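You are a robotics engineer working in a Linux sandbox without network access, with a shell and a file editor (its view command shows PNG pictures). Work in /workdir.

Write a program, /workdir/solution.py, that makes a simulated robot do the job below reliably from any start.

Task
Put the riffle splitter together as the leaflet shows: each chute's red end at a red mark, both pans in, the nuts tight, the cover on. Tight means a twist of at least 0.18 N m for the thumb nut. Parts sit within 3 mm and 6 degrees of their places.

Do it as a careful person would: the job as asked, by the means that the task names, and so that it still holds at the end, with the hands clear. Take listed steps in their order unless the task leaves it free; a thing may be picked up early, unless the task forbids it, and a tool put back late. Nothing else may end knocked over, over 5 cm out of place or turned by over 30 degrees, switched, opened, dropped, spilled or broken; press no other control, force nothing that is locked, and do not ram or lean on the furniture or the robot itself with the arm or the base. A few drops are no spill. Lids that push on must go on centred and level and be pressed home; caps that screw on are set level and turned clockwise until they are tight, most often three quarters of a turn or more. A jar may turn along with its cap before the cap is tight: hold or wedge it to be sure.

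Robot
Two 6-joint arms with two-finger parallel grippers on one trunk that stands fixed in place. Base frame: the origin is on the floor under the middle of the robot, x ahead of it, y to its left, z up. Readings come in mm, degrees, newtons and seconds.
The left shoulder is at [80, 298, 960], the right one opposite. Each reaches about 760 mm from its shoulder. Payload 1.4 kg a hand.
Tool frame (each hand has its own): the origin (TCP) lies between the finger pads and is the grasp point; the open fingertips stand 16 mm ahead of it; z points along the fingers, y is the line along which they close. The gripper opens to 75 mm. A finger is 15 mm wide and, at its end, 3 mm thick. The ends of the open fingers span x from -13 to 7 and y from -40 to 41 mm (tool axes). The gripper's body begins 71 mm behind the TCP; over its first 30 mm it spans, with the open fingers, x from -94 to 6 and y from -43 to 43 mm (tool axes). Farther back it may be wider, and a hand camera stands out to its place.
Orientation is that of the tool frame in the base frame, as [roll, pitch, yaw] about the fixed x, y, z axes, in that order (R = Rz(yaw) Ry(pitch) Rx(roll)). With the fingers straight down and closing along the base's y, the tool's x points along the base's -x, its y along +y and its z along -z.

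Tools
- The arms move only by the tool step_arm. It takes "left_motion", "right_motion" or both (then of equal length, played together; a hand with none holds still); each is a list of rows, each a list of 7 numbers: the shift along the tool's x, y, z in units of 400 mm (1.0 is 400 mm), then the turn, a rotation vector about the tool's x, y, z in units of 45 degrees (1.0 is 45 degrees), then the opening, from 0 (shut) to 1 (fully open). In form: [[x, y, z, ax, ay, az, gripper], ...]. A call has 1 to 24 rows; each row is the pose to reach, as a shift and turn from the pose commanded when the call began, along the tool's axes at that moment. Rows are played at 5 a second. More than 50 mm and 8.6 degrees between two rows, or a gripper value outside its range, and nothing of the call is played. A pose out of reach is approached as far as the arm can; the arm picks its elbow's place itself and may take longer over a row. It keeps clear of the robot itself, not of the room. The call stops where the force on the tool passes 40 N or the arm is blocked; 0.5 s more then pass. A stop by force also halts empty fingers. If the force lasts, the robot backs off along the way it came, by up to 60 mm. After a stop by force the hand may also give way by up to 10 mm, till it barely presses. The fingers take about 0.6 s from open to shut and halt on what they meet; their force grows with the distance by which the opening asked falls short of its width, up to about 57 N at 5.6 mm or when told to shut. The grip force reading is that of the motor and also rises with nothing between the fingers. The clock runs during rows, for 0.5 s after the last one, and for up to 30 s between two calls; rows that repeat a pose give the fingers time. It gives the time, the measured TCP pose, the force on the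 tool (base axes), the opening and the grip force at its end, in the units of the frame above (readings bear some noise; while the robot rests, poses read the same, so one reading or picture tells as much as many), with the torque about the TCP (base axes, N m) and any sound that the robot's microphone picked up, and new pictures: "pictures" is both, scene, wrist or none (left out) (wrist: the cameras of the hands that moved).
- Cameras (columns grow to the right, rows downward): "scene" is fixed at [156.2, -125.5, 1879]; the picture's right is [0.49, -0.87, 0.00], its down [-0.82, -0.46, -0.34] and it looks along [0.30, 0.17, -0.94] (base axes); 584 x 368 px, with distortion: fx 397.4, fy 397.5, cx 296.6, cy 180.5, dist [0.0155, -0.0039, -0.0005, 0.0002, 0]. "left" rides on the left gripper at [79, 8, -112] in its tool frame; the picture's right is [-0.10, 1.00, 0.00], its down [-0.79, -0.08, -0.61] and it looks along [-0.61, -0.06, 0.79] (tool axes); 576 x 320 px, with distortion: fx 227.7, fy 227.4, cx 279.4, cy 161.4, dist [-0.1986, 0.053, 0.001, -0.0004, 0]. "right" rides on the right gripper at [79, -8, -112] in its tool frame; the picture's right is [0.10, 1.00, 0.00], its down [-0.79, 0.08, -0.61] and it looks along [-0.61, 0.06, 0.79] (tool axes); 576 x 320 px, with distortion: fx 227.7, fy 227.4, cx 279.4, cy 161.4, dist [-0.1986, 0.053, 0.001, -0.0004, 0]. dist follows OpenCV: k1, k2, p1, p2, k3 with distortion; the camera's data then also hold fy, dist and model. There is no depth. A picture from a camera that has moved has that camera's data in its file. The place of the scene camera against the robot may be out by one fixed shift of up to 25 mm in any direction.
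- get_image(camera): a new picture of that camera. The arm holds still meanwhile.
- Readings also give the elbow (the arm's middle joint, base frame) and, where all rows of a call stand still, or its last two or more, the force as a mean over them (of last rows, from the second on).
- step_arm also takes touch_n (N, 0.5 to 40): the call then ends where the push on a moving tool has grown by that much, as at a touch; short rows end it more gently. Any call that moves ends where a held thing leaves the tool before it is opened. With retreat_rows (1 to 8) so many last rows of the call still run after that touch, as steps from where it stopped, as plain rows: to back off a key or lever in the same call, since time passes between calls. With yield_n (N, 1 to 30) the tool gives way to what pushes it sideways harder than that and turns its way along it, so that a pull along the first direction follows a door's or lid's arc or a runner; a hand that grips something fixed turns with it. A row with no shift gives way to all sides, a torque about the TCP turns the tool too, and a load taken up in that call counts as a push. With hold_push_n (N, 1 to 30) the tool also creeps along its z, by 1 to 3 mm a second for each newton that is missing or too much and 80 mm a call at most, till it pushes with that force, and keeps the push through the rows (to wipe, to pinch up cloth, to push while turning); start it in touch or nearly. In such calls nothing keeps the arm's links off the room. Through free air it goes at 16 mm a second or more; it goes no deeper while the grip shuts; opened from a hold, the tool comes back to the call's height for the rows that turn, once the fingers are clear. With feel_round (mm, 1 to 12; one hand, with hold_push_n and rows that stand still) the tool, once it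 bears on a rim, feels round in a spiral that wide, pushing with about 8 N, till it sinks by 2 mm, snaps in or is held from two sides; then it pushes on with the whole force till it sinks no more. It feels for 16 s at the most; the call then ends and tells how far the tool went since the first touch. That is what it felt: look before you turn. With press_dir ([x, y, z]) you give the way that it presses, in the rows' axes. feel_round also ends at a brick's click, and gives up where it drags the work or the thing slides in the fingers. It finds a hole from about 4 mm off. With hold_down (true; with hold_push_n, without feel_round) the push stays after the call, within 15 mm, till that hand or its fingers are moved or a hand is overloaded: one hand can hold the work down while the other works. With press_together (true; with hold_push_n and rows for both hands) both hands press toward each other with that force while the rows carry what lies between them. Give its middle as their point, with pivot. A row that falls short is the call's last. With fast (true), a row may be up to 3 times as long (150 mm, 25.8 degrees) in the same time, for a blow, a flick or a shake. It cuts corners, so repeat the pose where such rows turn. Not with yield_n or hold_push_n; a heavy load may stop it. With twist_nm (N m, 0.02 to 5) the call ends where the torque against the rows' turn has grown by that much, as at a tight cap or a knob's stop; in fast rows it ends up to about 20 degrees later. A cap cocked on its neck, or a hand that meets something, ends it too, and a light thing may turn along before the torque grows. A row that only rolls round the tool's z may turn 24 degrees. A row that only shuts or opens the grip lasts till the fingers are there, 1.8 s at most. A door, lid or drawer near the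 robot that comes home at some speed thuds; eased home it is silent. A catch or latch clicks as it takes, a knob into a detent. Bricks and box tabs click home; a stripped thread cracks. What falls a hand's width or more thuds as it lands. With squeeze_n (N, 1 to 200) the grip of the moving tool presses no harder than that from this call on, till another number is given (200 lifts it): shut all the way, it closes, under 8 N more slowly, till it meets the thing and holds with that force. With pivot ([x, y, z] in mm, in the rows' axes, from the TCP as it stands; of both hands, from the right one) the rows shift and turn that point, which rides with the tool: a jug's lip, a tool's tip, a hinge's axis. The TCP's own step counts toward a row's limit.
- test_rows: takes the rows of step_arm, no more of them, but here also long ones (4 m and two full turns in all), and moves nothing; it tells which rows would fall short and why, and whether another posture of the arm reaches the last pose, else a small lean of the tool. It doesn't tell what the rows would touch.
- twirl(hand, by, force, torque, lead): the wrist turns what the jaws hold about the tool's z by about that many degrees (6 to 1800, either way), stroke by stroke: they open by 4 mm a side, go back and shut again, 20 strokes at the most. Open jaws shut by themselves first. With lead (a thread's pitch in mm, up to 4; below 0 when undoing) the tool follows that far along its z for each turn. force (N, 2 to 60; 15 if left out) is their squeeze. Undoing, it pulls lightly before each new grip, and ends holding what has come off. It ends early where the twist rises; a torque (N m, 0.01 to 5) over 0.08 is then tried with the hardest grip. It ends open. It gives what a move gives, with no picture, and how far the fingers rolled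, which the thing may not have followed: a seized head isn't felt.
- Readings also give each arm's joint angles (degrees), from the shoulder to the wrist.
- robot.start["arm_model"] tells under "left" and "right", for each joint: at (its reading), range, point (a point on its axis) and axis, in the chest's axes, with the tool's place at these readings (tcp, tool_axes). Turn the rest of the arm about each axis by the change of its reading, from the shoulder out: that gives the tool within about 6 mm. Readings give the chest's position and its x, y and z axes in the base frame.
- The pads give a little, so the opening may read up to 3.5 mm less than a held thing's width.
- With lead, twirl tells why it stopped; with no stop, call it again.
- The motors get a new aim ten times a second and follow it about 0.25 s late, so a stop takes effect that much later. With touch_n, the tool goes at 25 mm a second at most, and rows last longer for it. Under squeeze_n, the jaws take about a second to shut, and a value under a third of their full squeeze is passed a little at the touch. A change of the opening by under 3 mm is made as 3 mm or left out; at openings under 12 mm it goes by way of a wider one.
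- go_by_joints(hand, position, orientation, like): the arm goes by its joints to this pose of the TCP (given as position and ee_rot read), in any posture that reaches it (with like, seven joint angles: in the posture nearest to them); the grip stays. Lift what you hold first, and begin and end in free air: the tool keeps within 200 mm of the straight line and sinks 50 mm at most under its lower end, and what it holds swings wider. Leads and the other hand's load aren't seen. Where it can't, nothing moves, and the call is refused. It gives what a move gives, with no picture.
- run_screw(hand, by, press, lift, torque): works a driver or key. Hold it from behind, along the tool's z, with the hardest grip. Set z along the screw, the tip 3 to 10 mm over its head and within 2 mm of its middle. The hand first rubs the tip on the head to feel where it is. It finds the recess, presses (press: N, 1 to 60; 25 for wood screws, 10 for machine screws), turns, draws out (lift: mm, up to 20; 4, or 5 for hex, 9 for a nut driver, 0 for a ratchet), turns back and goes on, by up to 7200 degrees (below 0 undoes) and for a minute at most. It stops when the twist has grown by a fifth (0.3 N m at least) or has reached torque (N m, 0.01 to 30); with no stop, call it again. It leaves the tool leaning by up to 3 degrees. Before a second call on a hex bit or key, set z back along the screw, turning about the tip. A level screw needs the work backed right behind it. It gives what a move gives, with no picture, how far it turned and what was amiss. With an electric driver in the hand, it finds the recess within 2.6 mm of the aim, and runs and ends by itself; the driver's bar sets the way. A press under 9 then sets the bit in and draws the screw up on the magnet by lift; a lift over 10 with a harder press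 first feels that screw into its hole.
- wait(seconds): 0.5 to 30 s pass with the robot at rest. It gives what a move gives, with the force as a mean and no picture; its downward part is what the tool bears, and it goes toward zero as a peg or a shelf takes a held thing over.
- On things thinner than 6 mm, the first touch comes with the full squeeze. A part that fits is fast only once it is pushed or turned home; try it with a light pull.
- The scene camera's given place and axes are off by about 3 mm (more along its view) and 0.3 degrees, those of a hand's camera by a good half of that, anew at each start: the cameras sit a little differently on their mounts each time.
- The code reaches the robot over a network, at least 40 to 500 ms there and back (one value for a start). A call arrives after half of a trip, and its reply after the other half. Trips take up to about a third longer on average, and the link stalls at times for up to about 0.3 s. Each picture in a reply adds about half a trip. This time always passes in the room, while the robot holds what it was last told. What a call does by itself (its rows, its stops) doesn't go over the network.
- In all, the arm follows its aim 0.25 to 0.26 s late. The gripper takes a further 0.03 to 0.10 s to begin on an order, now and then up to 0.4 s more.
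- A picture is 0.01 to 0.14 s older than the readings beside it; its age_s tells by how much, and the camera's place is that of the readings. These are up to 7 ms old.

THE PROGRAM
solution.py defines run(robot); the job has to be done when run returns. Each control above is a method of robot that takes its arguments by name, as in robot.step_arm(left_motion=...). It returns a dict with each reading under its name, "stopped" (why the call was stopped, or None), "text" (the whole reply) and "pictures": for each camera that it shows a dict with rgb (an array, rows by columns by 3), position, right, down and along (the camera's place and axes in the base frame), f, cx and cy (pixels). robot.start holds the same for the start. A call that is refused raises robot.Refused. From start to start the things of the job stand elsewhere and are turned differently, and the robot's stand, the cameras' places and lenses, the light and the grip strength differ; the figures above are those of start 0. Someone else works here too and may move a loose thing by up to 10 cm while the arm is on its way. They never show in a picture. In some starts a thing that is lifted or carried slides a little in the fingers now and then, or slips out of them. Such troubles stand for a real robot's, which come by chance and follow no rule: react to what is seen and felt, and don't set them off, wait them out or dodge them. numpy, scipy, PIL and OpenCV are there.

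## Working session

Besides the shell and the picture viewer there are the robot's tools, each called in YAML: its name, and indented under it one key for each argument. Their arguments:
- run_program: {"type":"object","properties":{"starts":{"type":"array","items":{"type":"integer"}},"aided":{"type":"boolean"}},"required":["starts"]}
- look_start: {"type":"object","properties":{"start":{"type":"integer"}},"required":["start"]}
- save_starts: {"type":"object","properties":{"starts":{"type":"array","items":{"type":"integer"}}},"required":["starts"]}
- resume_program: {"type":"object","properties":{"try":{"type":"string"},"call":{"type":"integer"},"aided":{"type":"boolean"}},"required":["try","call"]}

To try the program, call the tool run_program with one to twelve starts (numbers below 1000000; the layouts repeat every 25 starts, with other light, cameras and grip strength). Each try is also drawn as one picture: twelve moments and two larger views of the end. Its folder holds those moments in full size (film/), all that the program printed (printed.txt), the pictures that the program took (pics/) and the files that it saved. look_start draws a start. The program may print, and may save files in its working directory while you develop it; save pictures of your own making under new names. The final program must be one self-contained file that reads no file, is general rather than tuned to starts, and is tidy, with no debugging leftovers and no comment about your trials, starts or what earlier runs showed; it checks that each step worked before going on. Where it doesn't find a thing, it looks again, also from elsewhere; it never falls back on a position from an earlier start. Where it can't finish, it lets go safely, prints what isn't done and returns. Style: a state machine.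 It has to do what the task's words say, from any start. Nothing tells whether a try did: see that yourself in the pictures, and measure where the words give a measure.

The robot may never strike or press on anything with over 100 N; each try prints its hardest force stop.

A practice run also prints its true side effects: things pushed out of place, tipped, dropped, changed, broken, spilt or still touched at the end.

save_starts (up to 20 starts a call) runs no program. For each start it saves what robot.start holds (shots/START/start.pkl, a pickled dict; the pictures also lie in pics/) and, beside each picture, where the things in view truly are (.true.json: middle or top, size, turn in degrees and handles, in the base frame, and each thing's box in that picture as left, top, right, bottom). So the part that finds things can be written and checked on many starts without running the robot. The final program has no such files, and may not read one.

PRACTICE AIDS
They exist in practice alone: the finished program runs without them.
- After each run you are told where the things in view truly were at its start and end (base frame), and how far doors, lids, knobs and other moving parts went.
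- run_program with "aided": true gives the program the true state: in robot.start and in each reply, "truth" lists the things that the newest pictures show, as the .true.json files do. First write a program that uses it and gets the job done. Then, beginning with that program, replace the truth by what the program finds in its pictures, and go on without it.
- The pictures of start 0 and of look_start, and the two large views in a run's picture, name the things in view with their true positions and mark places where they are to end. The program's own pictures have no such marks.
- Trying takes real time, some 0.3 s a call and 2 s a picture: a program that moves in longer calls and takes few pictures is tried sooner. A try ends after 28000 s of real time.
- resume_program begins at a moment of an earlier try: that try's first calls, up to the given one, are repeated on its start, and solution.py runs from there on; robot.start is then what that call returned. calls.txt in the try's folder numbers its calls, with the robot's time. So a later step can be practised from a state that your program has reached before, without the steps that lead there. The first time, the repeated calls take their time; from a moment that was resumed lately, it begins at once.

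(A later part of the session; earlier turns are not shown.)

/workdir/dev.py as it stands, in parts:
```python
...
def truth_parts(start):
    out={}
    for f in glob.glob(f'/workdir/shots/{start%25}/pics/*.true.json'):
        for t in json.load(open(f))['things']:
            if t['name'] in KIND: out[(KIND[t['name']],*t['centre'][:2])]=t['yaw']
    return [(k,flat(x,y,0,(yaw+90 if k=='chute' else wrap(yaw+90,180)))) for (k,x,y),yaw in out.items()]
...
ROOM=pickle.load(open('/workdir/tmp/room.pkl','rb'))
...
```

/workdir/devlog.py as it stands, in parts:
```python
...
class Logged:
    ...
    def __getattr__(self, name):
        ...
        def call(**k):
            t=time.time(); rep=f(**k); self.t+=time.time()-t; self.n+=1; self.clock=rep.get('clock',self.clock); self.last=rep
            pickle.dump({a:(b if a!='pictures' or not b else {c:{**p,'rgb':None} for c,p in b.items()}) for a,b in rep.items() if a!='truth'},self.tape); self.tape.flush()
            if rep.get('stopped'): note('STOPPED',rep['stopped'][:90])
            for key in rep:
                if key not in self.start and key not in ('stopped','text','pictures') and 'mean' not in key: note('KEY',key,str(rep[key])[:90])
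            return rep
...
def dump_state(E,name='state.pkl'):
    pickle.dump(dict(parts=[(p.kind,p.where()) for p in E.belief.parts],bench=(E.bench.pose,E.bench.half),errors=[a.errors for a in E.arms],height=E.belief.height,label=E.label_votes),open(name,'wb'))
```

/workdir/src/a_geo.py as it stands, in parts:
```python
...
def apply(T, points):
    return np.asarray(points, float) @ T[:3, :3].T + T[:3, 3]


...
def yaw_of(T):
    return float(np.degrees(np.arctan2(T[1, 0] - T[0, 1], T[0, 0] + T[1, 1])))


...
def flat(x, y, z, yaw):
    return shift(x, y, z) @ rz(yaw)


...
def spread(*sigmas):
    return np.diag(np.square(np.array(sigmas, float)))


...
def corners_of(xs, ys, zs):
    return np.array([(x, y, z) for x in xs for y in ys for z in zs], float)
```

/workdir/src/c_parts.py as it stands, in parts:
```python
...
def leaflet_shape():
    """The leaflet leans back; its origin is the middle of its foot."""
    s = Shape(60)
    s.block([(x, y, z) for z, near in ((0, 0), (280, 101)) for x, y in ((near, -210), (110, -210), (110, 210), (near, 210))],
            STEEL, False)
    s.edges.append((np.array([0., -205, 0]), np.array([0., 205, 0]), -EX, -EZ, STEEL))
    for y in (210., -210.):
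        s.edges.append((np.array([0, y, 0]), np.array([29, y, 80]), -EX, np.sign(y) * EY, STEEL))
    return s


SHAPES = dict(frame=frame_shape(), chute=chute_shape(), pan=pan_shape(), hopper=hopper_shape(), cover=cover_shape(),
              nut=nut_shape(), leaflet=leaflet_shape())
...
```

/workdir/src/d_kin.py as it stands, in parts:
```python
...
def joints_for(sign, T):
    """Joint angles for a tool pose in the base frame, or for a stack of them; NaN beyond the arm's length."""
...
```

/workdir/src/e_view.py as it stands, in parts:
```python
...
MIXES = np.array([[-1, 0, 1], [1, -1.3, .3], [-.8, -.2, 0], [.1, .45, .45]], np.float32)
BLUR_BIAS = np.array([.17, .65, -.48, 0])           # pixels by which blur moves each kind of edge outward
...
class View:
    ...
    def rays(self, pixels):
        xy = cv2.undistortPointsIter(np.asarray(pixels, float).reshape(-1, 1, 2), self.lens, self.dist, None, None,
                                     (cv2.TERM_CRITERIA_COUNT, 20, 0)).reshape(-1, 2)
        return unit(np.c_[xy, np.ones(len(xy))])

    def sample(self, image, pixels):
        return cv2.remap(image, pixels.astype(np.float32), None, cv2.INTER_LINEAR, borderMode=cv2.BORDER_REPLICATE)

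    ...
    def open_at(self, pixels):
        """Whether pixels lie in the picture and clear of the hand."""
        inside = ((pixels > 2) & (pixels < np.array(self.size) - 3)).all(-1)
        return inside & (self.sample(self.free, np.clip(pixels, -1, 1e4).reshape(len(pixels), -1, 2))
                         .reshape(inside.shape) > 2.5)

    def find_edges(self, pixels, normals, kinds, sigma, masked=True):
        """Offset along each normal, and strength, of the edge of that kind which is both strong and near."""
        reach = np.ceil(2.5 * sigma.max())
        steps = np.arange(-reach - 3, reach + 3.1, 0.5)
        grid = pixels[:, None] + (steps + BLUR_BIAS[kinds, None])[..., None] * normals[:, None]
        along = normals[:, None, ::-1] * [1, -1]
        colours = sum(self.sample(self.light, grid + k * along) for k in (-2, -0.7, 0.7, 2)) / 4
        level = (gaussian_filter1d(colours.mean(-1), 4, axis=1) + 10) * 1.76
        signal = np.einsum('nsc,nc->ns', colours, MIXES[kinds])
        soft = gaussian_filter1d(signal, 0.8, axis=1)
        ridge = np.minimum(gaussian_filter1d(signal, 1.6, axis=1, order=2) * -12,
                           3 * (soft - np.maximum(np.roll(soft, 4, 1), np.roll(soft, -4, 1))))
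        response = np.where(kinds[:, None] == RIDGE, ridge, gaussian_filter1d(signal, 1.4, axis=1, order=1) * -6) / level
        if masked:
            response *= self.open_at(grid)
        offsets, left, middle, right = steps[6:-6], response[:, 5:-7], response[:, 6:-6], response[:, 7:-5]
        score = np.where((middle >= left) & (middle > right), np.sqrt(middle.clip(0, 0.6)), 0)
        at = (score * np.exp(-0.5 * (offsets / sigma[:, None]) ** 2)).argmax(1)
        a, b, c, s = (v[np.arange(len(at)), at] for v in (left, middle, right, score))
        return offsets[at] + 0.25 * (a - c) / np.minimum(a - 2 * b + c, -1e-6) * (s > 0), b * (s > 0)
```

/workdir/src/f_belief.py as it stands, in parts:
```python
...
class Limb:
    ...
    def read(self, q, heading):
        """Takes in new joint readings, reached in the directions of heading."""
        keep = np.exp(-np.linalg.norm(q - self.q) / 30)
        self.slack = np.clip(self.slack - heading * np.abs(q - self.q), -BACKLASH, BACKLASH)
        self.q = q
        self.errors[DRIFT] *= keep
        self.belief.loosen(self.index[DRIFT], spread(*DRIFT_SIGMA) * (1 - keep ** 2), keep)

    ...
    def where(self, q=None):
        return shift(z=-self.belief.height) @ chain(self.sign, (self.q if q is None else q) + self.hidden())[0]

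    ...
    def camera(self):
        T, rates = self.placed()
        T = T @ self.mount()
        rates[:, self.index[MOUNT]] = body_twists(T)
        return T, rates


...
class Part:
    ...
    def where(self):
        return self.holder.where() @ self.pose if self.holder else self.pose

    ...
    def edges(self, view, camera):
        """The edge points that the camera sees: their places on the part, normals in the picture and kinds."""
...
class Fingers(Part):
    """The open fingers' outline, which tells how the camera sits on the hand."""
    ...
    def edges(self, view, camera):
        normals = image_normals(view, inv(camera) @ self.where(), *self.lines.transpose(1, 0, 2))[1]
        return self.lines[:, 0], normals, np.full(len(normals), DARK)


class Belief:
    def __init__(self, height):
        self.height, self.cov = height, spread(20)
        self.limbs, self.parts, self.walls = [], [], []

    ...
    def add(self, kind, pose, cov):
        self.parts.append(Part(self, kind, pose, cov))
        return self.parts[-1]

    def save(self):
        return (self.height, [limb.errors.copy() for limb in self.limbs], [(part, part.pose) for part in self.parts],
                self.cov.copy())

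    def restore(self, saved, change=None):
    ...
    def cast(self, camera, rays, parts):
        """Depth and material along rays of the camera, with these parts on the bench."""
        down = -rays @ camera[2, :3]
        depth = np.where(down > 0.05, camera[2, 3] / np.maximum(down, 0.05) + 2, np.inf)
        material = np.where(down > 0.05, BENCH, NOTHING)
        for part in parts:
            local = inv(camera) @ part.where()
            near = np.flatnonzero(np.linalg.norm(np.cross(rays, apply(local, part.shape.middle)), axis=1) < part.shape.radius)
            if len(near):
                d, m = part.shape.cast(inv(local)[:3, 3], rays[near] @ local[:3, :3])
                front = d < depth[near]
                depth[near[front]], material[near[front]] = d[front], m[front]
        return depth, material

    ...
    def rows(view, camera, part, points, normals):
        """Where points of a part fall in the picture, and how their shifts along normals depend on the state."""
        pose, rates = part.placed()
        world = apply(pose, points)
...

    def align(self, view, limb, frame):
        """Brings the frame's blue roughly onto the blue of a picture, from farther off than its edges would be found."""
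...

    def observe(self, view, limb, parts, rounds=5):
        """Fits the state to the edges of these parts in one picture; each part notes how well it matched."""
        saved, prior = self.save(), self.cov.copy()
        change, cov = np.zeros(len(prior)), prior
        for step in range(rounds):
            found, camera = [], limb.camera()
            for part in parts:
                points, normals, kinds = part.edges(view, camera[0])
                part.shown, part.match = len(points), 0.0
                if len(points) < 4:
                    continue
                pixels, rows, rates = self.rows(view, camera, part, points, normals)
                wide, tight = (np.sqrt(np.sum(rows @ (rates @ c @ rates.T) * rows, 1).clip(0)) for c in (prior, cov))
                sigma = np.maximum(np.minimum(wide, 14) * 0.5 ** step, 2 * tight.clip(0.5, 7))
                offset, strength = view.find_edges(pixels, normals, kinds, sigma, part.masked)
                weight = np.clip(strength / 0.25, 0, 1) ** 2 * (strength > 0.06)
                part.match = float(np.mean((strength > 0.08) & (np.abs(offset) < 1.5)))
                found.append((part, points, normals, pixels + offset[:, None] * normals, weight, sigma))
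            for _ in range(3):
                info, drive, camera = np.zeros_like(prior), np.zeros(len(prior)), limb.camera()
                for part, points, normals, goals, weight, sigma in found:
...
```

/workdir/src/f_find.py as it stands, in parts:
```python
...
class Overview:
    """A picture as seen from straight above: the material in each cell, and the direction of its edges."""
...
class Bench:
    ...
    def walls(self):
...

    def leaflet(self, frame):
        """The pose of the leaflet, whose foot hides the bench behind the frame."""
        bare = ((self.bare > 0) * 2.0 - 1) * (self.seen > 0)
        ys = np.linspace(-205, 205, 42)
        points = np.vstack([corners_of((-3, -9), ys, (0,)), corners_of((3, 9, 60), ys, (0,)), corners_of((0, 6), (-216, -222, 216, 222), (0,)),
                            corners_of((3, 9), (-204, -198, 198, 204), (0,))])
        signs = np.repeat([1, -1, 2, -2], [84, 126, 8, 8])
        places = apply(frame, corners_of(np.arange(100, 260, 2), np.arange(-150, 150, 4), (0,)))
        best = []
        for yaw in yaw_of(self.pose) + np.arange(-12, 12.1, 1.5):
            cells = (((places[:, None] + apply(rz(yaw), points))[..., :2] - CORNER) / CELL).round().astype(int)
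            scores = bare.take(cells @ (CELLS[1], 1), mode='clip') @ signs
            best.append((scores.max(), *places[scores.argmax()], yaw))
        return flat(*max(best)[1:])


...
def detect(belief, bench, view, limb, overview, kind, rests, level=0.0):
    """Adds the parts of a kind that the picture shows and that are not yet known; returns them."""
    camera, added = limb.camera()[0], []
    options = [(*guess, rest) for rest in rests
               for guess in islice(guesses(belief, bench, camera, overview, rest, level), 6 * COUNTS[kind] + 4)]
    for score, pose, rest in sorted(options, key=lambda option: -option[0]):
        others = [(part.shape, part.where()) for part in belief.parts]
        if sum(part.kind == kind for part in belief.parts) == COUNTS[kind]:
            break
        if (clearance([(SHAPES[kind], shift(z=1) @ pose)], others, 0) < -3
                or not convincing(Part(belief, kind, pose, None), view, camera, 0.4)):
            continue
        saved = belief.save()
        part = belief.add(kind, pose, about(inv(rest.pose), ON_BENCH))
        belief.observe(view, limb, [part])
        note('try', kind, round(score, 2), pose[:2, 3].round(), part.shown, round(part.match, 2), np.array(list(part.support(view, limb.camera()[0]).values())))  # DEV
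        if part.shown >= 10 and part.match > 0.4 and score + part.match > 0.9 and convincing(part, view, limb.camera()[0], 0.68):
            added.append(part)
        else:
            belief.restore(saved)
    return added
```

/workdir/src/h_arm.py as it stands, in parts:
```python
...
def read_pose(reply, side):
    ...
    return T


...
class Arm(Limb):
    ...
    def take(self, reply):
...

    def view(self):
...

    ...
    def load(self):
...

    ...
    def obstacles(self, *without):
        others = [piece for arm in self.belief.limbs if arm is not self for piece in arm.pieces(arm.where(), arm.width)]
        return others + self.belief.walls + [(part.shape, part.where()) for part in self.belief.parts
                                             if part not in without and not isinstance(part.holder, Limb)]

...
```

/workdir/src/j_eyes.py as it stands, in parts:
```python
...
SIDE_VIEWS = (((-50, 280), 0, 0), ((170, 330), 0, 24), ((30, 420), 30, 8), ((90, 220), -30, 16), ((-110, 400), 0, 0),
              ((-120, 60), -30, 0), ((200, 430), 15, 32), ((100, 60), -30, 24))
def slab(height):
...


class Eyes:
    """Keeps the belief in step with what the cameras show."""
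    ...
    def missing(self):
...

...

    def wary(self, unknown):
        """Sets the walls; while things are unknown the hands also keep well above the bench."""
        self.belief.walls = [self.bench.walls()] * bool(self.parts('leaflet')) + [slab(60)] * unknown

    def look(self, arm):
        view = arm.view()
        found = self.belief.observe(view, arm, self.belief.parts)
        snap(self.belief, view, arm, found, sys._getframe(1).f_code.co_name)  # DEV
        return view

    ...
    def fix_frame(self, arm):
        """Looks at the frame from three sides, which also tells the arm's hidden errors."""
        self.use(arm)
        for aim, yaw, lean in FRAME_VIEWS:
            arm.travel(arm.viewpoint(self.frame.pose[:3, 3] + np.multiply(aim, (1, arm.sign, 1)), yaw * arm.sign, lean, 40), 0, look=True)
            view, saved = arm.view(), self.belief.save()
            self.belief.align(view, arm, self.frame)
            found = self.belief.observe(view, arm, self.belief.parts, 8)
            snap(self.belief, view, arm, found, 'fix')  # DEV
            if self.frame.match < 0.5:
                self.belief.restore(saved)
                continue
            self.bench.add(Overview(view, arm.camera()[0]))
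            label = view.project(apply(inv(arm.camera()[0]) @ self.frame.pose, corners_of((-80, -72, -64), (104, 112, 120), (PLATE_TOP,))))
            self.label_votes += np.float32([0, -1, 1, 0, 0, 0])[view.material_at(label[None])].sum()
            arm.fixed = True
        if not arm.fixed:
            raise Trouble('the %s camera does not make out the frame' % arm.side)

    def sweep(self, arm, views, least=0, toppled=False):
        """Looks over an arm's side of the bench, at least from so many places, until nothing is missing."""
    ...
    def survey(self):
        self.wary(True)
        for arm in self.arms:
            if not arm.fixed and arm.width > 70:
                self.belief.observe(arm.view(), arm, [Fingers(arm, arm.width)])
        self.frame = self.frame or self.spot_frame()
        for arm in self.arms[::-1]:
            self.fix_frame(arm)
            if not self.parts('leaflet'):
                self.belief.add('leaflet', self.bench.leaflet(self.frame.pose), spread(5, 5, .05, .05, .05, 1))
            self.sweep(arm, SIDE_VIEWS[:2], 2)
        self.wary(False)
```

View /workdir/tmp/a.png

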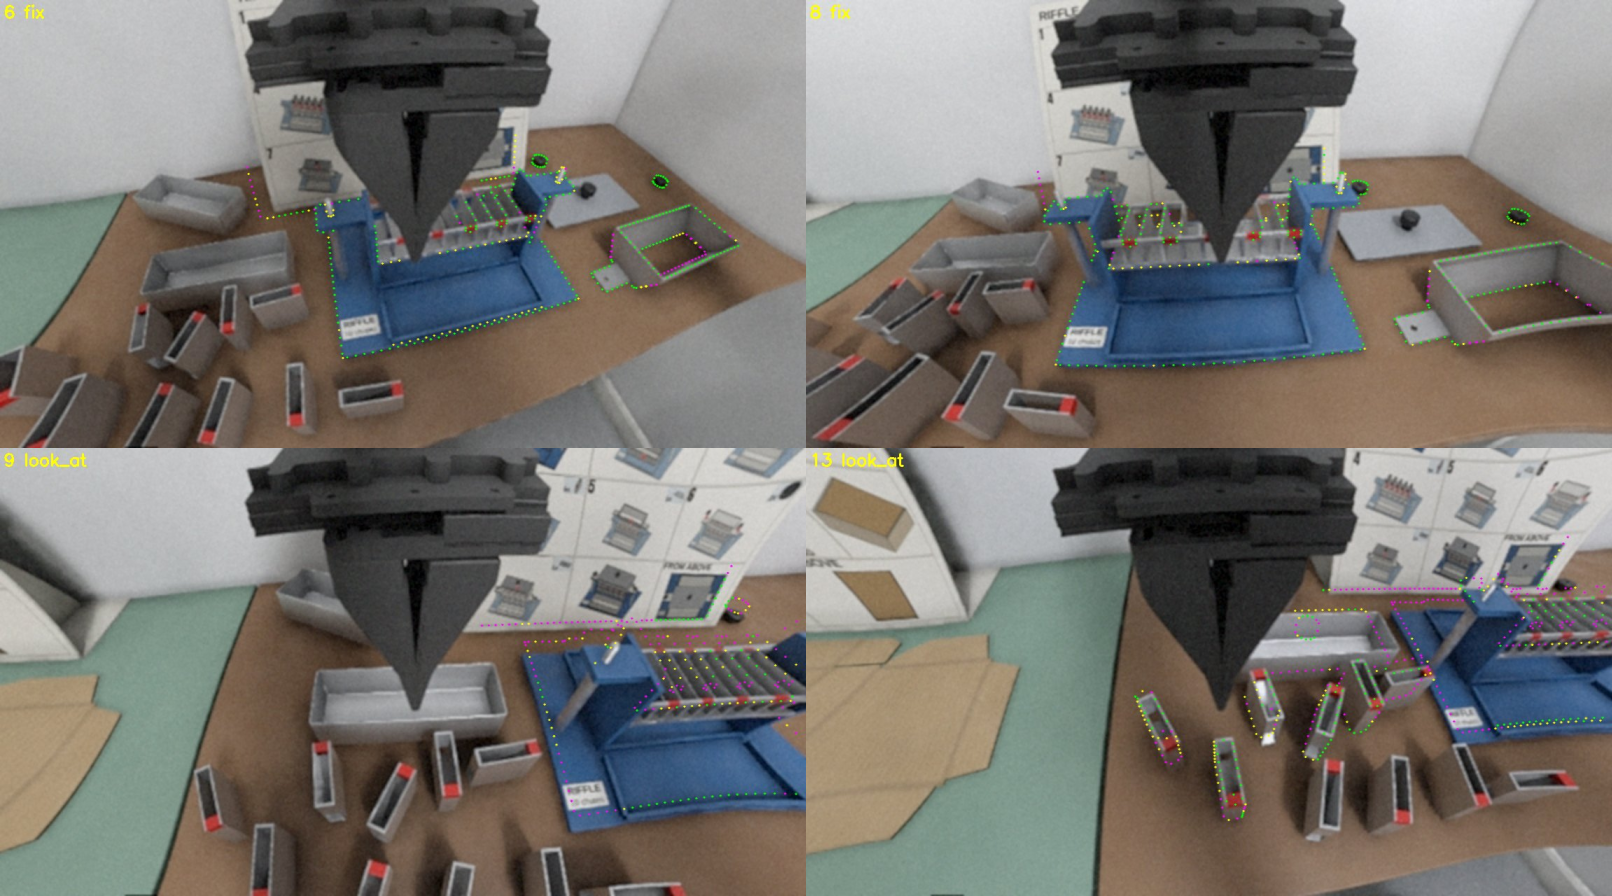

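```bash
cd /workdir; ls runs/014_start0/pics | head -60 | tr '\n' ' '; cat > replay.py <<'E'
# offline: walks through a run's tape; yields (call number, reply with pictures loaded)
exec(open('/workdir/dev.py').read())
from PIL import Image
def note(*a): print(*[np.round(x,2) if isinstance(x,(np.ndarray,float)) else x for x in a])
def snap(*a): pass
def tape(run):
    d=glob.glob(f'/workdir/runs/{run}')[0]; f=open(d+'/tape.pkl','rb'); out=[]
    files=sorted(glob.glob(d+'/pics/*.png'),key=lambda p:int(os.path.basename(p).split('_')[0]))
    by=defaultdict(list)
    for p in files: by[os.path.basename(p)[:-4].split('_')[1]].append(p)
    while True:
        try: out.append(pickle.load(f))
        except EOFError: break
    for rep in out:
        for c,p in (rep.get('pictures') or {}).items():
            path=by[c].pop(0) if by[c] else None
            p['path']=path
    return out
def loaded(rep):
    for c,p in (rep.get('pictures') or {}).items():
        if p.get('rgb') is None: p['rgb']=np.array(Image.open(p['path']).convert('RGB'))
    return rep
E
cat > t21.py <<'E'
exec(open('/workdir/replay.py').read())
T=tape('014_start0')
for i,r in enumerate(T[:14]):
    print(i,r.get('clock'),{c:(os.path.basename(p['path']),p.get('age_s')) for c,p in (r.get('pictures') or {}).items()}, r.get('left_joint angles'))
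E
python t21.py
```

```text
000_left.json 000_left.png 000_right.json 000_right.png 000_scene.json 000_scene.png 001_scene.json 001_scene.png 003_right.json 003_right.png 005_right.json 005_right.png 006_right.json 006_right.png 008_right.json 008_right.png 009_right.json 009_right.png 012_left.json 012_left.png 014_left.json 014_left.png 015_left.json 015_left.png 017_left.json 017_left.png 018_left.json 018_left.png 020_left.json 020_left.png 021_left.json 021_left.png 023_left.json 023_left.png 024_left.json 024_left.png 026_left.json 026_left.png 027_left.json 027_left.png 031_right.json 031_right.png 032_right.json 032_right.png 034_right.json 034_right.png 035_right.json 035_right.png 037_right.json 037_right.png 039_right.json 039_right.png 0 0.0 {'scene': ('000_scene.png', 0.102), 'right': ('000_right.png', 0.102), 'left': ('000_left.png', 0.103)} [6.3, 0.3, 0.0, 105.0, 74.8, 89.7, 5.9]
1 None {'scene': ('001_scene.png', 0.085)} None
2 2.4 {} [-27.3, -1.6, 0.0, 100.5, 81.6, 90.8, -27.2]
3 6.3 {'right': ('003_right.png', 0.077)} [-27.3, -1.7, 0.0, 100.4, 81.6, 90.7, -27.4]
4 9.1 {'right': ('005_right.png', 0.094)} [-27.3, -1.7, 0.0, 100.4, 81.6, 90.7, -27.4]
5 12.5 {'right': ('006_right.png', 0.085)} [-27.3, -1.7, 0.0, 100.3, 81.6, 90.7, -27.4]
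6 17.0 {'right': ('008_right.png', 0.08)} [-27.3, -1.8, 0.0, 100.2, 81.6, 90.7, -27.4]
7 20.9 {'right': ('009_right.png', 0.079)} [-27.3, -1.8, 0.0, 100.2, 81.6, 90.7, -27.4]
8 25.8 {} [-27.4, -1.8, 0.0, 100.1, 81.6, 90.7, -27.4]
9 29.4 {'left': ('012_left.png', 0.074)} [28.2, 23.3, 0.0, 78.7, 70.4, 91.3, 12.9]
10 32.6 {'left': ('014_left.png', 0.086)} [23.2, 21.4, 0.0, 86.5, 56.9, 86.0, -24.1]
11 36.2 {'left': ('015_left.png', 0.087)} [42.8, 31.1, 0.0, 76.9, 59.5, 103.0, 38.3]
12 40.0 {'left': ('017_left.png', 0.09)} [-0.1, 41.8, 0.0, 63.4, 73.7, 92.5, -2.9]
13 44.1 {'left': ('018_left.png', 0.086)} [-5.5, 44.0, 0.0, 69.2, 34.3, 88.8, -7.7]
```

```bash
cd /workdir; cat >> replay.py <<'E'
class Fake:
    def __init__(s,T): s.start=loaded(T[0]); s.Refused=RuntimeError
def head(arm,rep):
    q=joints_for(arm.sign,read_pose(rep,arm.side)); d=q-arm.q
    arm.heading=np.where(np.abs(d)>.1,np.sign(d),arm.heading); arm.take(loaded(rep))
E
cat > t21.py <<'E'
exec(open('/workdir/replay.py').read())
st=int(sys.argv[1]); T=tape(f'014_start{st}')
E=Eyes(Fake(T)); B=E.belief
for a in E.arms: B.observe(a.view(),a,[Fingers(a,a.width)])
F=[p for k,p in truth_parts(st) if k=='frame'][0]
E.frame=fr=B.add('frame',F,spread(20,20,.05,.05,.05,3))
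for i,r in enumerate(T):
    if i<2: continue
    for a in E.arms:
        if a.side in (r.get('pictures') or {}):
            head(a,r); v=a.view(); c0=a.camera()[0]
            if len(fr.edges(v,c0)[0])<60: continue
            pts,n,k=fr.edges(v,c0); px,rows,rates=B.rows(v,a.camera(),fr,pts,n); wide=np.sqrt(np.sum(rows@(rates@B.cov@rates.T)*rows,1))
            cv=B.cov.copy()
            if sys.argv[2]=='a': B.align(v,a,fr)
            B.observe(v,a,[fr],8)
            px2=B.rows(v,a.camera(),fr,pts,n)[0]
            print(i,a.side[0],'sig %.1f moved %.1f'%(np.median(wide),np.median(np.linalg.norm(px2-px,axis=1))),fr.shown,'%.2f'%fr.match,a.errors[:6].round(1),a.errors[6:12].round(1),a.errors[12:].round(1),'%.1f'%B.height,gap(F,fr.pose)[[0,1,5]].round(1))
E
python t21.py 0 a; python t21.py 22 a
```

```text
3 r sig 25.4 moved 5.6 211 0.81 [-0.3  0.2  0.4  0.6 -1.  -0.3] [-0.  0.  0.  0. -0. -0.] [ 0.6  0.4 -0.2 -0.   0.1  0. ] 737.4 [-2.1  4.7 -0.7]
4 r sig 3.2 moved 1.5 175 0.86 [-0.2  0.5  0.6  0.3 -1.2 -0.1] [-0.   0.   0.1  0.1 -0.  -0. ] [ 0.6  0.4 -0.2 -0.1  0.1  0. ] 734.5 [-2.3  5.7 -1. ]
5 r sig 3.3 moved 1.1 223 0.78 [-0.6  0.5  0.7  0.4 -1.4 -1.5] [ 0.   0.1  0.  -0.   0.1 -0.1] [ 0.6  0.3 -0.3 -0.1  0.1  0. ] 734.6 [-3.4  4.5  0.1]
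6 r sig 3.9 moved 5.6 230 0.90 [-0.3 -0.1  1.   0.8 -1.4 -0.9] [-0.  -0.1 -0.1 -0.1 -0.2  0.1] [ 0.6  0.3 -0.4 -0.1  0.1  0. ] 737.0 [-7.3  4.1 -0.2]
9 l sig 22.3 moved 6.8 214 0.76 [-1.2 -0.1  0.7 -0.1 -2.3  1.9] [-0. -0.  0. -0. -0.  0.] [-0.6 -1.4  0.8  0.  -0.  -0. ] 737.9 [-0.5 -4.8 -1.3]
10 l sig 2.9 moved 1.3 193 0.80 [-1.2 -0.2  1.  -0.2 -2.5  2. ] [-0.  -0.   0.   0.1 -0.1  0.1] [-0.7 -1.5  0.7  0.  -0.  -0. ] 737.6 [-0.7 -4.6 -1.3]
11 l sig 3.1 moved 2.4 224 0.81 [-1.2  0.1  0.8 -0.1 -2.4  1.9] [ 0.   0.1  0.1  0.1  0.1 -0.1] [-0.6 -1.6  0.7 -0.  -0.  -0. ] 737.3 [-0.1 -5.5 -1.4]
12 l sig 3.7 moved 8.9 192 0.90 [-1.3 -0.5  1.2  0.  -2.7  2.2] [-0.1 -0.2 -0.3 -0.2 -0.4  0.2] [-0.7 -1.6  0.5 -0.1 -0.  -0. ] 738.3 [-2.6 -2.9 -1. ]
15 l sig 2.9 moved 3.4 256 0.79 [-1.5 -0.8  1.8 -0.2 -2.8  2.3] [-0.1 -0.  -0.1 -0.  -0.3  0.1] [-0.6 -1.6  0.5 -0.1 -0.  -0. ] 737.0 [-3.8 -1.4 -0.8]
16 l sig 2.6 moved 5.9 181 0.77 [-1.4 -0.4  0.8  0.4 -2.9  2.5] [-0.1 -0.1 -0.3 -0.1 -0.5  0.3] [-0.6 -1.7  0.5 -0.1 -0.  -0. ] 738.6 [-3.5 -2.8 -0.8]
17 l sig 2.6 moved 1.9 138 0.82 [-1.3 -0.4  0.8  0.5 -2.9  2.5] [-0.   0.2  0.1 -0.1  0.1 -0. ] [-0.6 -1.7  0.5 -0.1 -0.  -0. ] 738.7 [-3.5 -2.8 -0.8]
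19 l sig 3.2 moved 3.7 256 0.87 [-1.2 -0.3  0.6  0.6 -2.8  2.5] [ 0.1  0.1  0.2  0.1 -0.  -0. ] [-0.6 -1.7  0.4 -0.1 -0.  -0. ] 739.4 [-3.4 -3.3 -0.8]
22 r sig 3.0 moved 1.4 223 0.94 [-1.3 -0.2  0.6  1.2 -1.6 -1.2] [-0.1 -0.  -0.1 -0.1 -0.2 -0. ] [ 0.6  0.3 -0.5 -0.2  0.1  0. ] 739.0 [-3.2 -3.  -0.8]
23 r sig 2.8 moved 3.7 221 0.84 [-1.3  0.1  0.1  1.5 -1.7 -1.2] [-0.1 -0.1 -0.2 -0.1 -0.4  0.1] [ 0.6  0.2 -0.5 -0.2  0.1  0. ] 739.1 [-3.  -2.3 -0.7]
24 r sig 2.6 moved 1.7 129 0.87 [-1.3  0.   0.2  1.5 -1.7 -1.2] [-0.1  0.1 -0.  -0.1  0.2 -0. ] [ 0.6  0.2 -0.5 -0.2  0.1  0. ] 739.3 [-3.2 -2.6 -0.7]
26 r sig 3.2 moved 2.7 247 0.84 [-1.3  0.1  0.1  1.6 -1.7 -1.3] [ 0.   0.1  0.1  0.1 -0.1 -0.1] [ 0.6  0.2 -0.6 -0.2  0.1  0. ] 739.8 [-3.2 -2.4 -0.7]
3 r sig 25.3 moved 12.2 203 0.75 [ 1.3  0.6  0.7  1.3  2.1 -1.9] [ 0.  0.  0.  0.  0. -0.] [ 0.9 -0.  -2.3 -0.   0.1  0. ] 732.0 [-4.6 -0.7 -2.4]
4 r sig 3.3 moved 2.5 184 0.81 [ 1.   0.8  0.7  1.1  2.2 -2.9] [-0.   0.   0.1  0.   0.1 -0.1] [ 0.9  0.  -2.4  0.   0.1  0. ] 731.7 [-2.8 -0.5 -1.7]
5 r sig 3.2 moved 1.2 233 0.77 [ 0.7  0.5  1.   1.3  1.9 -4.2] [ 0.   0.1 -0.  -0.   0.1 -0. ] [ 0.9 -0.  -2.4 -0.   0.1  0. ] 732.6 [-5.6 -1.7 -0.7]
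6 r sig 3.8 moved 1.9 216 0.85 [ 0.7 -0.   1.3  1.5  1.9 -4. ] [ 0.   0.  -0.  -0.1 -0.1  0.1] [ 0.9 -0.1 -2.4 -0.   0.1  0. ] 734.9 [-7.2 -2.9 -0.7]
9 l sig 22.2 moved 9.5 210 0.67 [ 1.2 -0.9  0.4 -1.8 -1.1 -0.7] [ 0. -0.  0. -0. -0. -0.] [-0.8  1.2  3.2 -0.1 -0.   0. ] 739.4 [ -1.  -12.3  -1.8]
10 l sig 3.0 moved 1.1 180 0.76 [ 1.2 -0.6  0.5 -2.4 -1.1 -1.1] [-0. -0.  0.  0. -0. -0.] [-0.8  1.2  3.1 -0.1 -0.   0. ] 738.5 [  1.4 -15.2  -2.2]
11 l sig 3.2 moved 1.8 207 0.74 [ 1.3  0.  -0.1 -2.3 -1.1 -1.2] [ 0.1  0.1  0.1  0.   0.1 -0. ] [-0.8  1.1  3.  -0.1 -0.   0.1] 737.7 [  2.8 -17.   -2.5]
12 l sig 3.8 moved 3.2 192 0.83 [ 1.2 -0.  -0.1 -2.3 -1.2 -1.3] [-0.  -0.1 -0.1 -0.1 -0.2  0. ] [-0.8  1.1  3.  -0.1 -0.   0.1] 737.6 [  2.7 -16.7  -2.5]
15 l sig 3.5 moved 2.0 157 0.79 [ 1.2 -0.1  0.1 -2.4 -1.3 -1.2] [ 0.   0.1  0.1  0.1 -0.2  0. ] [-0.8  1.1  3.1 -0.1 -0.   0. ] 736.8 [  2.2 -16.1  -2.4]
16 l sig 2.6 moved 2.2 168 0.85 [ 1.2  0.3 -0.3 -2.3 -1.4 -1.3] [-0.1 -0.1 -0.1  0.  -0.3 -0.1] [-0.8  1.   3.1 -0.1 -0.   0. ] 735.9 [  2.7 -17.1  -2.4]
17 l sig 2.6 moved 1.0 137 0.85 [ 1.2  0.3 -0.3 -2.3 -1.4 -1.3] [-0.1  0.1 -0.  -0.1  0.1 -0. ] [-0.8  1.1  3.  -0.1 -0.   0. ] 736.1 [  2.7 -16.8  -2.4]
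19 l sig 3.2 moved 1.8 239 0.79 [ 1.2  0.4 -0.4 -2.2 -1.4 -1.2] [ 0.1  0.1  0.1  0.  -0.   0. ] [-0.8  1.1  3.  -0.2 -0.   0. ] 736.2 [  2.7 -17.   -2.4]
22 r sig 3.0 moved 1.5 253 0.82 [-1.1  0.2  0.9  1.8  1.8 -4.2] [-0.1  0.   0.1  0.1 -0.1 -0.1] [ 0.8 -0.1 -2.5 -0.   0.1  0. ] 735.4 [  2.9 -16.9  -2.4]
23 r sig 2.8 moved 2.2 228 0.79 [-1.1  0.1  0.8  2.   1.8 -4.1] [-0.  -0.  -0.1 -0.1 -0.1  0.2] [ 0.8 -0.1 -2.5 -0.1  0.1  0. ] 736.3 [  2.6 -17.1  -2.4]
24 r sig 2.5 moved 1.2 140 0.84 [-1.2  0.1  0.8  1.9  1.8 -4.2] [-0.1  0.  -0.1 -0.1  0.   0. ] [ 0.8 -0.1 -2.5 -0.   0.1  0. ] 736.2 [  2.5 -17.5  -2.5]
26 r sig 3.2 moved 3.3 245 0.84 [-1.2  0.1  0.7  2.   1.8 -4.2] [-0.1  0.1  0.2  0.1 -0.1 -0. ] [ 0.8 -0.1 -2.6 -0.1  0.1  0. ] 736.7 [  2.5 -17.5  -2.5]
```

```bash
cd /workdir; python - <<'E'
import re
p='src/e_view.py'; s=open(p).read()
old=s[s.index("    def find_edges("):]
new='''    def responses(self, pixels, normals, kinds, reach, masked):
        """Offsets along the normals, and how much the picture looks like an edge of each kind there."""
        steps = np.arange(-reach - 3, reach + 3.1, 0.5)
        grid = pixels[:, None] + (steps + BLUR_BIAS[kinds, None])[..., None] * normals[:, None]
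        along = normals[:, None, ::-1] * [1, -1]
        colours = sum(self.sample(self.light, grid + k * along) for k in (-2, -0.7, 0.7, 2)) / 4
        level = (gaussian_filter1d(colours.mean(-1), 4, axis=1) + 10) * 1.76
        signal = np.einsum('nsc,nc->ns', colours, MIXES[kinds])
        soft = gaussian_filter1d(signal, 0.8, axis=1)
        ridge = np.minimum(gaussian_filter1d(signal, 1.6, axis=1, order=2) * -12,
                           3 * (soft - np.maximum(np.roll(soft, 4, 1), np.roll(soft, -4, 1))))
        response = np.where(kinds[:, None] == RIDGE, ridge, gaussian_filter1d(signal, 1.4, axis=1, order=1) * -6) / level
        return steps, response * (self.open_at(grid) if masked else 1)

    def find_edges(self, pixels, normals, kinds, sigma, masked):
        """Offset along each normal, and strength, of the edge of that kind which is both strong and near."""
        steps, response = self.responses(pixels, normals, kinds, np.ceil(2.5 * sigma.max()), masked)
        offsets, left, middle, right = steps[6:-6], response[:, 5:-7], response[:, 6:-6], response[:, 7:-5]
        score = np.where((middle >= left) & (middle > right), np.sqrt(middle.clip(0, 0.6)), 0)
        at = (score * np.exp(-0.5 * (offsets / sigma[:, None]) ** 2)).argmax(1)
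        a, b, c, s = (v[np.arange(len(at)), at] for v in (left, middle, right, score))
        return offsets[at] + 0.25 * (a - c) / np.minimum(a - 2 * b + c, -1e-6) * (s > 0), b * (s > 0)
'''
s=s.replace(old,new); open(p,'w').write(s)
p='src/f_belief.py'; s=open(p).read()
old=s[s.index("    def observe("):s.index("        for step in range(rounds):")]
new='''    def leap(self, view, limb, parts):
        """Tries a grid of the three changes of state that move the picture most; gives the best and the doubt left."""
        camera, rates, fits = limb.camera(), [], []
        for part in parts:
            points, normals, kinds = part.edges(view, camera[0])
            if len(points) >= 4:
                pixels, rows, twist = self.rows(view, camera, part, points, normals)
                rates.append(rows @ twist)
                fits.append(view.responses(pixels, normals, kinds, 22, part.masked)[1])
        if sum(map(len, rates)) < 12:
            return np.zeros(len(self.cov)), self.cov
        rates, fits = np.vstack(rates), gaussian_filter1d(np.sqrt(np.vstack(fits).clip(0, 0.4)), 1.5, axis=1)
        power, patterns = (a[..., -3:] for a in np.linalg.eigh(rates @ self.cov @ rates.T))
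        ways = self.cov @ rates.T @ patterns / np.sqrt(power)
        moves = rates @ ways
        counts = np.clip(np.percentile(np.abs(moves), 85, axis=0) * 3.6, 1, 14).astype(int)
        grid = corners_of(*[np.linspace(-4, 4, 2 * count + 1) for count in counts])
        at = (2 * grid @ moves.T + fits.shape[1] / 2).astype(int).clip(0, fits.shape[1] - 1)
        scores = fits[np.arange(len(fits)), at].sum(1) - 0.05 * np.sqrt(len(fits)) * np.sum(grid ** 2, axis=1)
        return ways @ grid[scores.argmax()], self.cov - ways * (1 - (0.9 / counts) ** 2) @ ways.T

    def observe(self, view, limb, parts, rounds=4):
        """Fits the state to the edges of these parts in one picture; each part notes how well it matched."""
        saved, prior = self.save(), self.cov.copy()
        change, rough = self.leap(view, limb, parts)
        self.restore(saved, change)
        cov = rough
'''
s=s.replace(old,new).replace("for c in (prior, cov))","for c in (rough, cov))"); open(p,'w').write(s)
E
sed -i 's/B.observe(v,a,\[fr\],8)/t0=time.time(); B.observe(v,a,[fr],8 if wide.mean()>8 else 4); t0=time.time()-t0/; s/if sys.argv\[2\]==.a.: B.align/if wide.mean()>8: B.align/; s/,a.errors\[:6\].round(1).*/,"%.2f"%t0)/' t21.py; paste <(python t21.py 0 a) <(python t21.py 22 a)
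```

```text
3 r sig 25.4 moved 5.6 211 0.81 0.24	3 r sig 25.3 moved 12.2 203 0.75 0.23
4 r sig 3.2 moved 1.5 175 0.86 0.07	4 r sig 3.3 moved 2.5 184 0.82 0.07
5 r sig 3.3 moved 1.1 223 0.78 0.09	5 r sig 3.2 moved 1.2 233 0.77 0.08
6 r sig 3.9 moved 5.6 230 0.90 0.08	6 r sig 3.8 moved 2.0 216 0.85 0.08
9 l sig 22.3 moved 6.6 214 0.76 0.19	9 l sig 22.2 moved 9.5 210 0.67 0.18
10 l sig 2.9 moved 1.3 193 0.79 0.08	10 l sig 3.0 moved 1.1 180 0.76 0.07
11 l sig 3.1 moved 2.4 224 0.81 0.08	11 l sig 3.2 moved 1.8 207 0.74 0.08
12 l sig 3.7 moved 8.9 192 0.91 0.08	12 l sig 3.8 moved 3.2 192 0.83 0.08
15 l sig 2.9 moved 3.4 256 0.79 0.09	15 l sig 3.5 moved 2.2 157 0.80 0.07
16 l sig 2.6 moved 5.2 183 0.81 0.08	16 l sig 2.6 moved 2.2 168 0.82 0.07
17 l sig 2.6 moved 2.0 138 0.82 0.07	17 l sig 2.6 moved 1.1 137 0.85 0.07
19 l sig 3.2 moved 3.6 256 0.86 0.09	19 l sig 3.2 moved 1.7 239 0.79 0.09
22 r sig 3.0 moved 1.4 223 0.94 0.09	22 r sig 3.0 moved 1.5 253 0.83 0.09
23 r sig 2.8 moved 3.8 221 0.85 0.08	23 r sig 2.8 moved 2.1 227 0.85 0.08
24 r sig 2.6 moved 1.7 129 0.87 0.06	24 r sig 2.5 moved 1.2 140 0.84 0.07
26 r sig 3.2 moved 2.9 247 0.84 0.08	26 r sig 3.2 moved 3.2 245 0.85 0.09
```

```bash
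cd /workdir; python - <<'E'
p='src/f_belief.py'; s=open(p).read()
s=s.replace("self.limbs, self.parts, self.walls = [], [], []","self.limbs, self.parts, self.walls, self.unknown = [], [], [], []")
old=s[s.index("        for part in parts:\n            local = inv(camera) @ part.where()\n            near"):s.index("        return depth, material")]
new='''        for shape, pose in self.walls + [(part.shape, part.where()) for part in parts]:
            local = inv(camera) @ pose
            near = np.flatnonzero(np.linalg.norm(np.cross(rays, apply(local, shape.middle)), axis=1) < shape.radius)
            if len(near):
                d, m = shape.cast(inv(local)[:3, 3], rays[near] @ local[:3, :3])
                front = d < depth[near]
                depth[near[front]], material[near[front]] = d[front], m[front]
'''
s=s.replace(old,new); open(p,'w').write(s)
p='src/h_arm.py'; s=open(p).read()
s=s.replace('''        return others + self.belief.walls + [(part.shape, part.where()) for part in self.belief.parts
                                             if part not in without and not isinstance(part.holder, Limb)]''','''        parts = [(part.shape, part.where()) for part in self.belief.parts if part not in without and not isinstance(part.holder, Limb)]
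        return others + parts + self.belief.walls + self.belief.unknown''')
open(p,'w').write(s)
p='src/c_parts.py'; s=open(p).read()
old=s[s.index("    s.edges.append((np.array([0., -205, 0])"):s.index("    return s\n\n\nSHAPES")]
s=s.replace(old,''); open(p,'w').write(s)
p='src/f_find.py'; s=open(p).read()
s=s.replace("others = [(part.shape, part.where()) for part in belief.parts]","others = belief.walls[1:] + [(part.shape, part.where()) for part in belief.parts]")
s=s.replace('''        return flat(*max(best)[1:])''','''        return SHAPES['leaflet'], flat(*max(best)[1:])''').replace('"""The pose of the leaflet, whose foot hides the bench behind the frame."""','"""The leaflet, whose foot hides the bench behind the frame."""')
open(p,'w').write(s)
p='src/j_eyes.py'; s=open(p).read()
old=s[s.index("    def wary(self"):s.index("    def look(self")]
new='''    def wary(self, unknown):
        """While things are unknown the hands keep well above the bench."""
        self.belief.unknown = [slab(60)] * unknown

    def chart(self, arm, view):
        self.bench.add(Overview(view, arm.camera()[0]))
        self.belief.walls = [self.bench.walls(), self.bench.leaflet(self.frame.pose)]

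'''
s=s.replace(old,new)
s=s.replace("            self.bench.add(Overview(view, arm.camera()[0]))\n            label","            if arm is self.arms[1]:\n                self.chart(arm, view)\n            label")
s=s.replace("                self.bench.add(Overview(view, arm.camera()[0]))\n                self.wary(True)\n","                self.chart(arm, view)\n")
old=s[s.index("        for arm in self.arms[::-1]:"):]
new='''        for arm in self.arms:
            self.fix_frame(arm)
        for arm in self.arms[::-1]:
            self.sweep(arm, SIDE_VIEWS[:2], 2)
        self.wary(False)
'''
s=s.replace(old,new); open(p,'w').write(s)
p='devlog.py'; s=open(p).read()
s=s.replace("and 'mean' not in key:","and 'mean' not in key and 'allow a turn' not in key and key!='taken':").replace("height=E.belief.height,","height=E.belief.height,leaflet=E.belief.walls[1][1],")
open(p,'w').write(s)
E
cat > solution.py <<'E'
exec(open('/workdir/dev.py').read()); exec(open('/workdir/devlog.py').read())
def run(robot):
    robot=ROB[0]=Logged(robot); E=Eyes(robot)
    try:
        E.survey(); note('MISSING',E.missing())
        E.wary(True)
        for arm in E.arms: E.sweep(arm,SIDE_VIEWS[2:5],3)
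    except Trouble as e: note('TROUBLE',e)
    note('END',E.missing()); dump_state(E)
E
cat > cmp.py <<'E'
exec(open('/workdir/dev.py').read())
for d in sorted(glob.glob(f'/workdir/runs/{sys.argv[1]}_start*'),key=lambda d:int(d.split('start')[-1])):
    st=int(d.split('start')[-1])
    try: S=pickle.load(open(d+'/state.pkl','rb'))
    except Exception: print(st,'no state'); continue
    tp=truth_parts(st); F=[T for k,T in tp if k=='frame'][0]; Fb=S['parts'][0][1]; C=F@inv(Fb)
    err=[]; extra=[]; used=set()
    for k,T in S['parts'][1:]:
        T=C@T; c=[(np.linalg.norm(T[:2,3]-U[:2,3]),i) for i,(kk,U) in enumerate(tp) if kk==k]; e,i=min(c)
        if e<20: err.append(e); used.add(i)
        else: extra.append((k,*T[:2,3].round().astype(int).tolist()))
    lost=[(k,*U[:2,3].astype(int).tolist()) for i,(k,U) in enumerate(tp) if i not in used and k!='frame']
    L=C@S['leaflet']; b=C@S['bench'][0]; log=open(d+'/log.txt').read()
    print(st,'err %.1f/%.1f'%(np.mean(err),max(err)),'lost',lost,'extra',extra,'leaf',L[:2,3].round(),round(yaw_of(L)),ROOM[st%25]['leaf'],'back %d/%d right %d/%d front %d'%(b[0,3]+S['bench'][1][0],ROOM[st%25]['back'],b[1,3]-S['bench'][1][1],ROOM[st%25]['right'],b[0,3]-S['bench'][1][0]),round(yaw_of(b),1),'lab',S['label'],'gone',log.count('GONE'),log.split('MISSING')[-1].split('\n')[0],'TROUBLE'*('TROUBLE' in log))
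E
```

```text
(no output)
```

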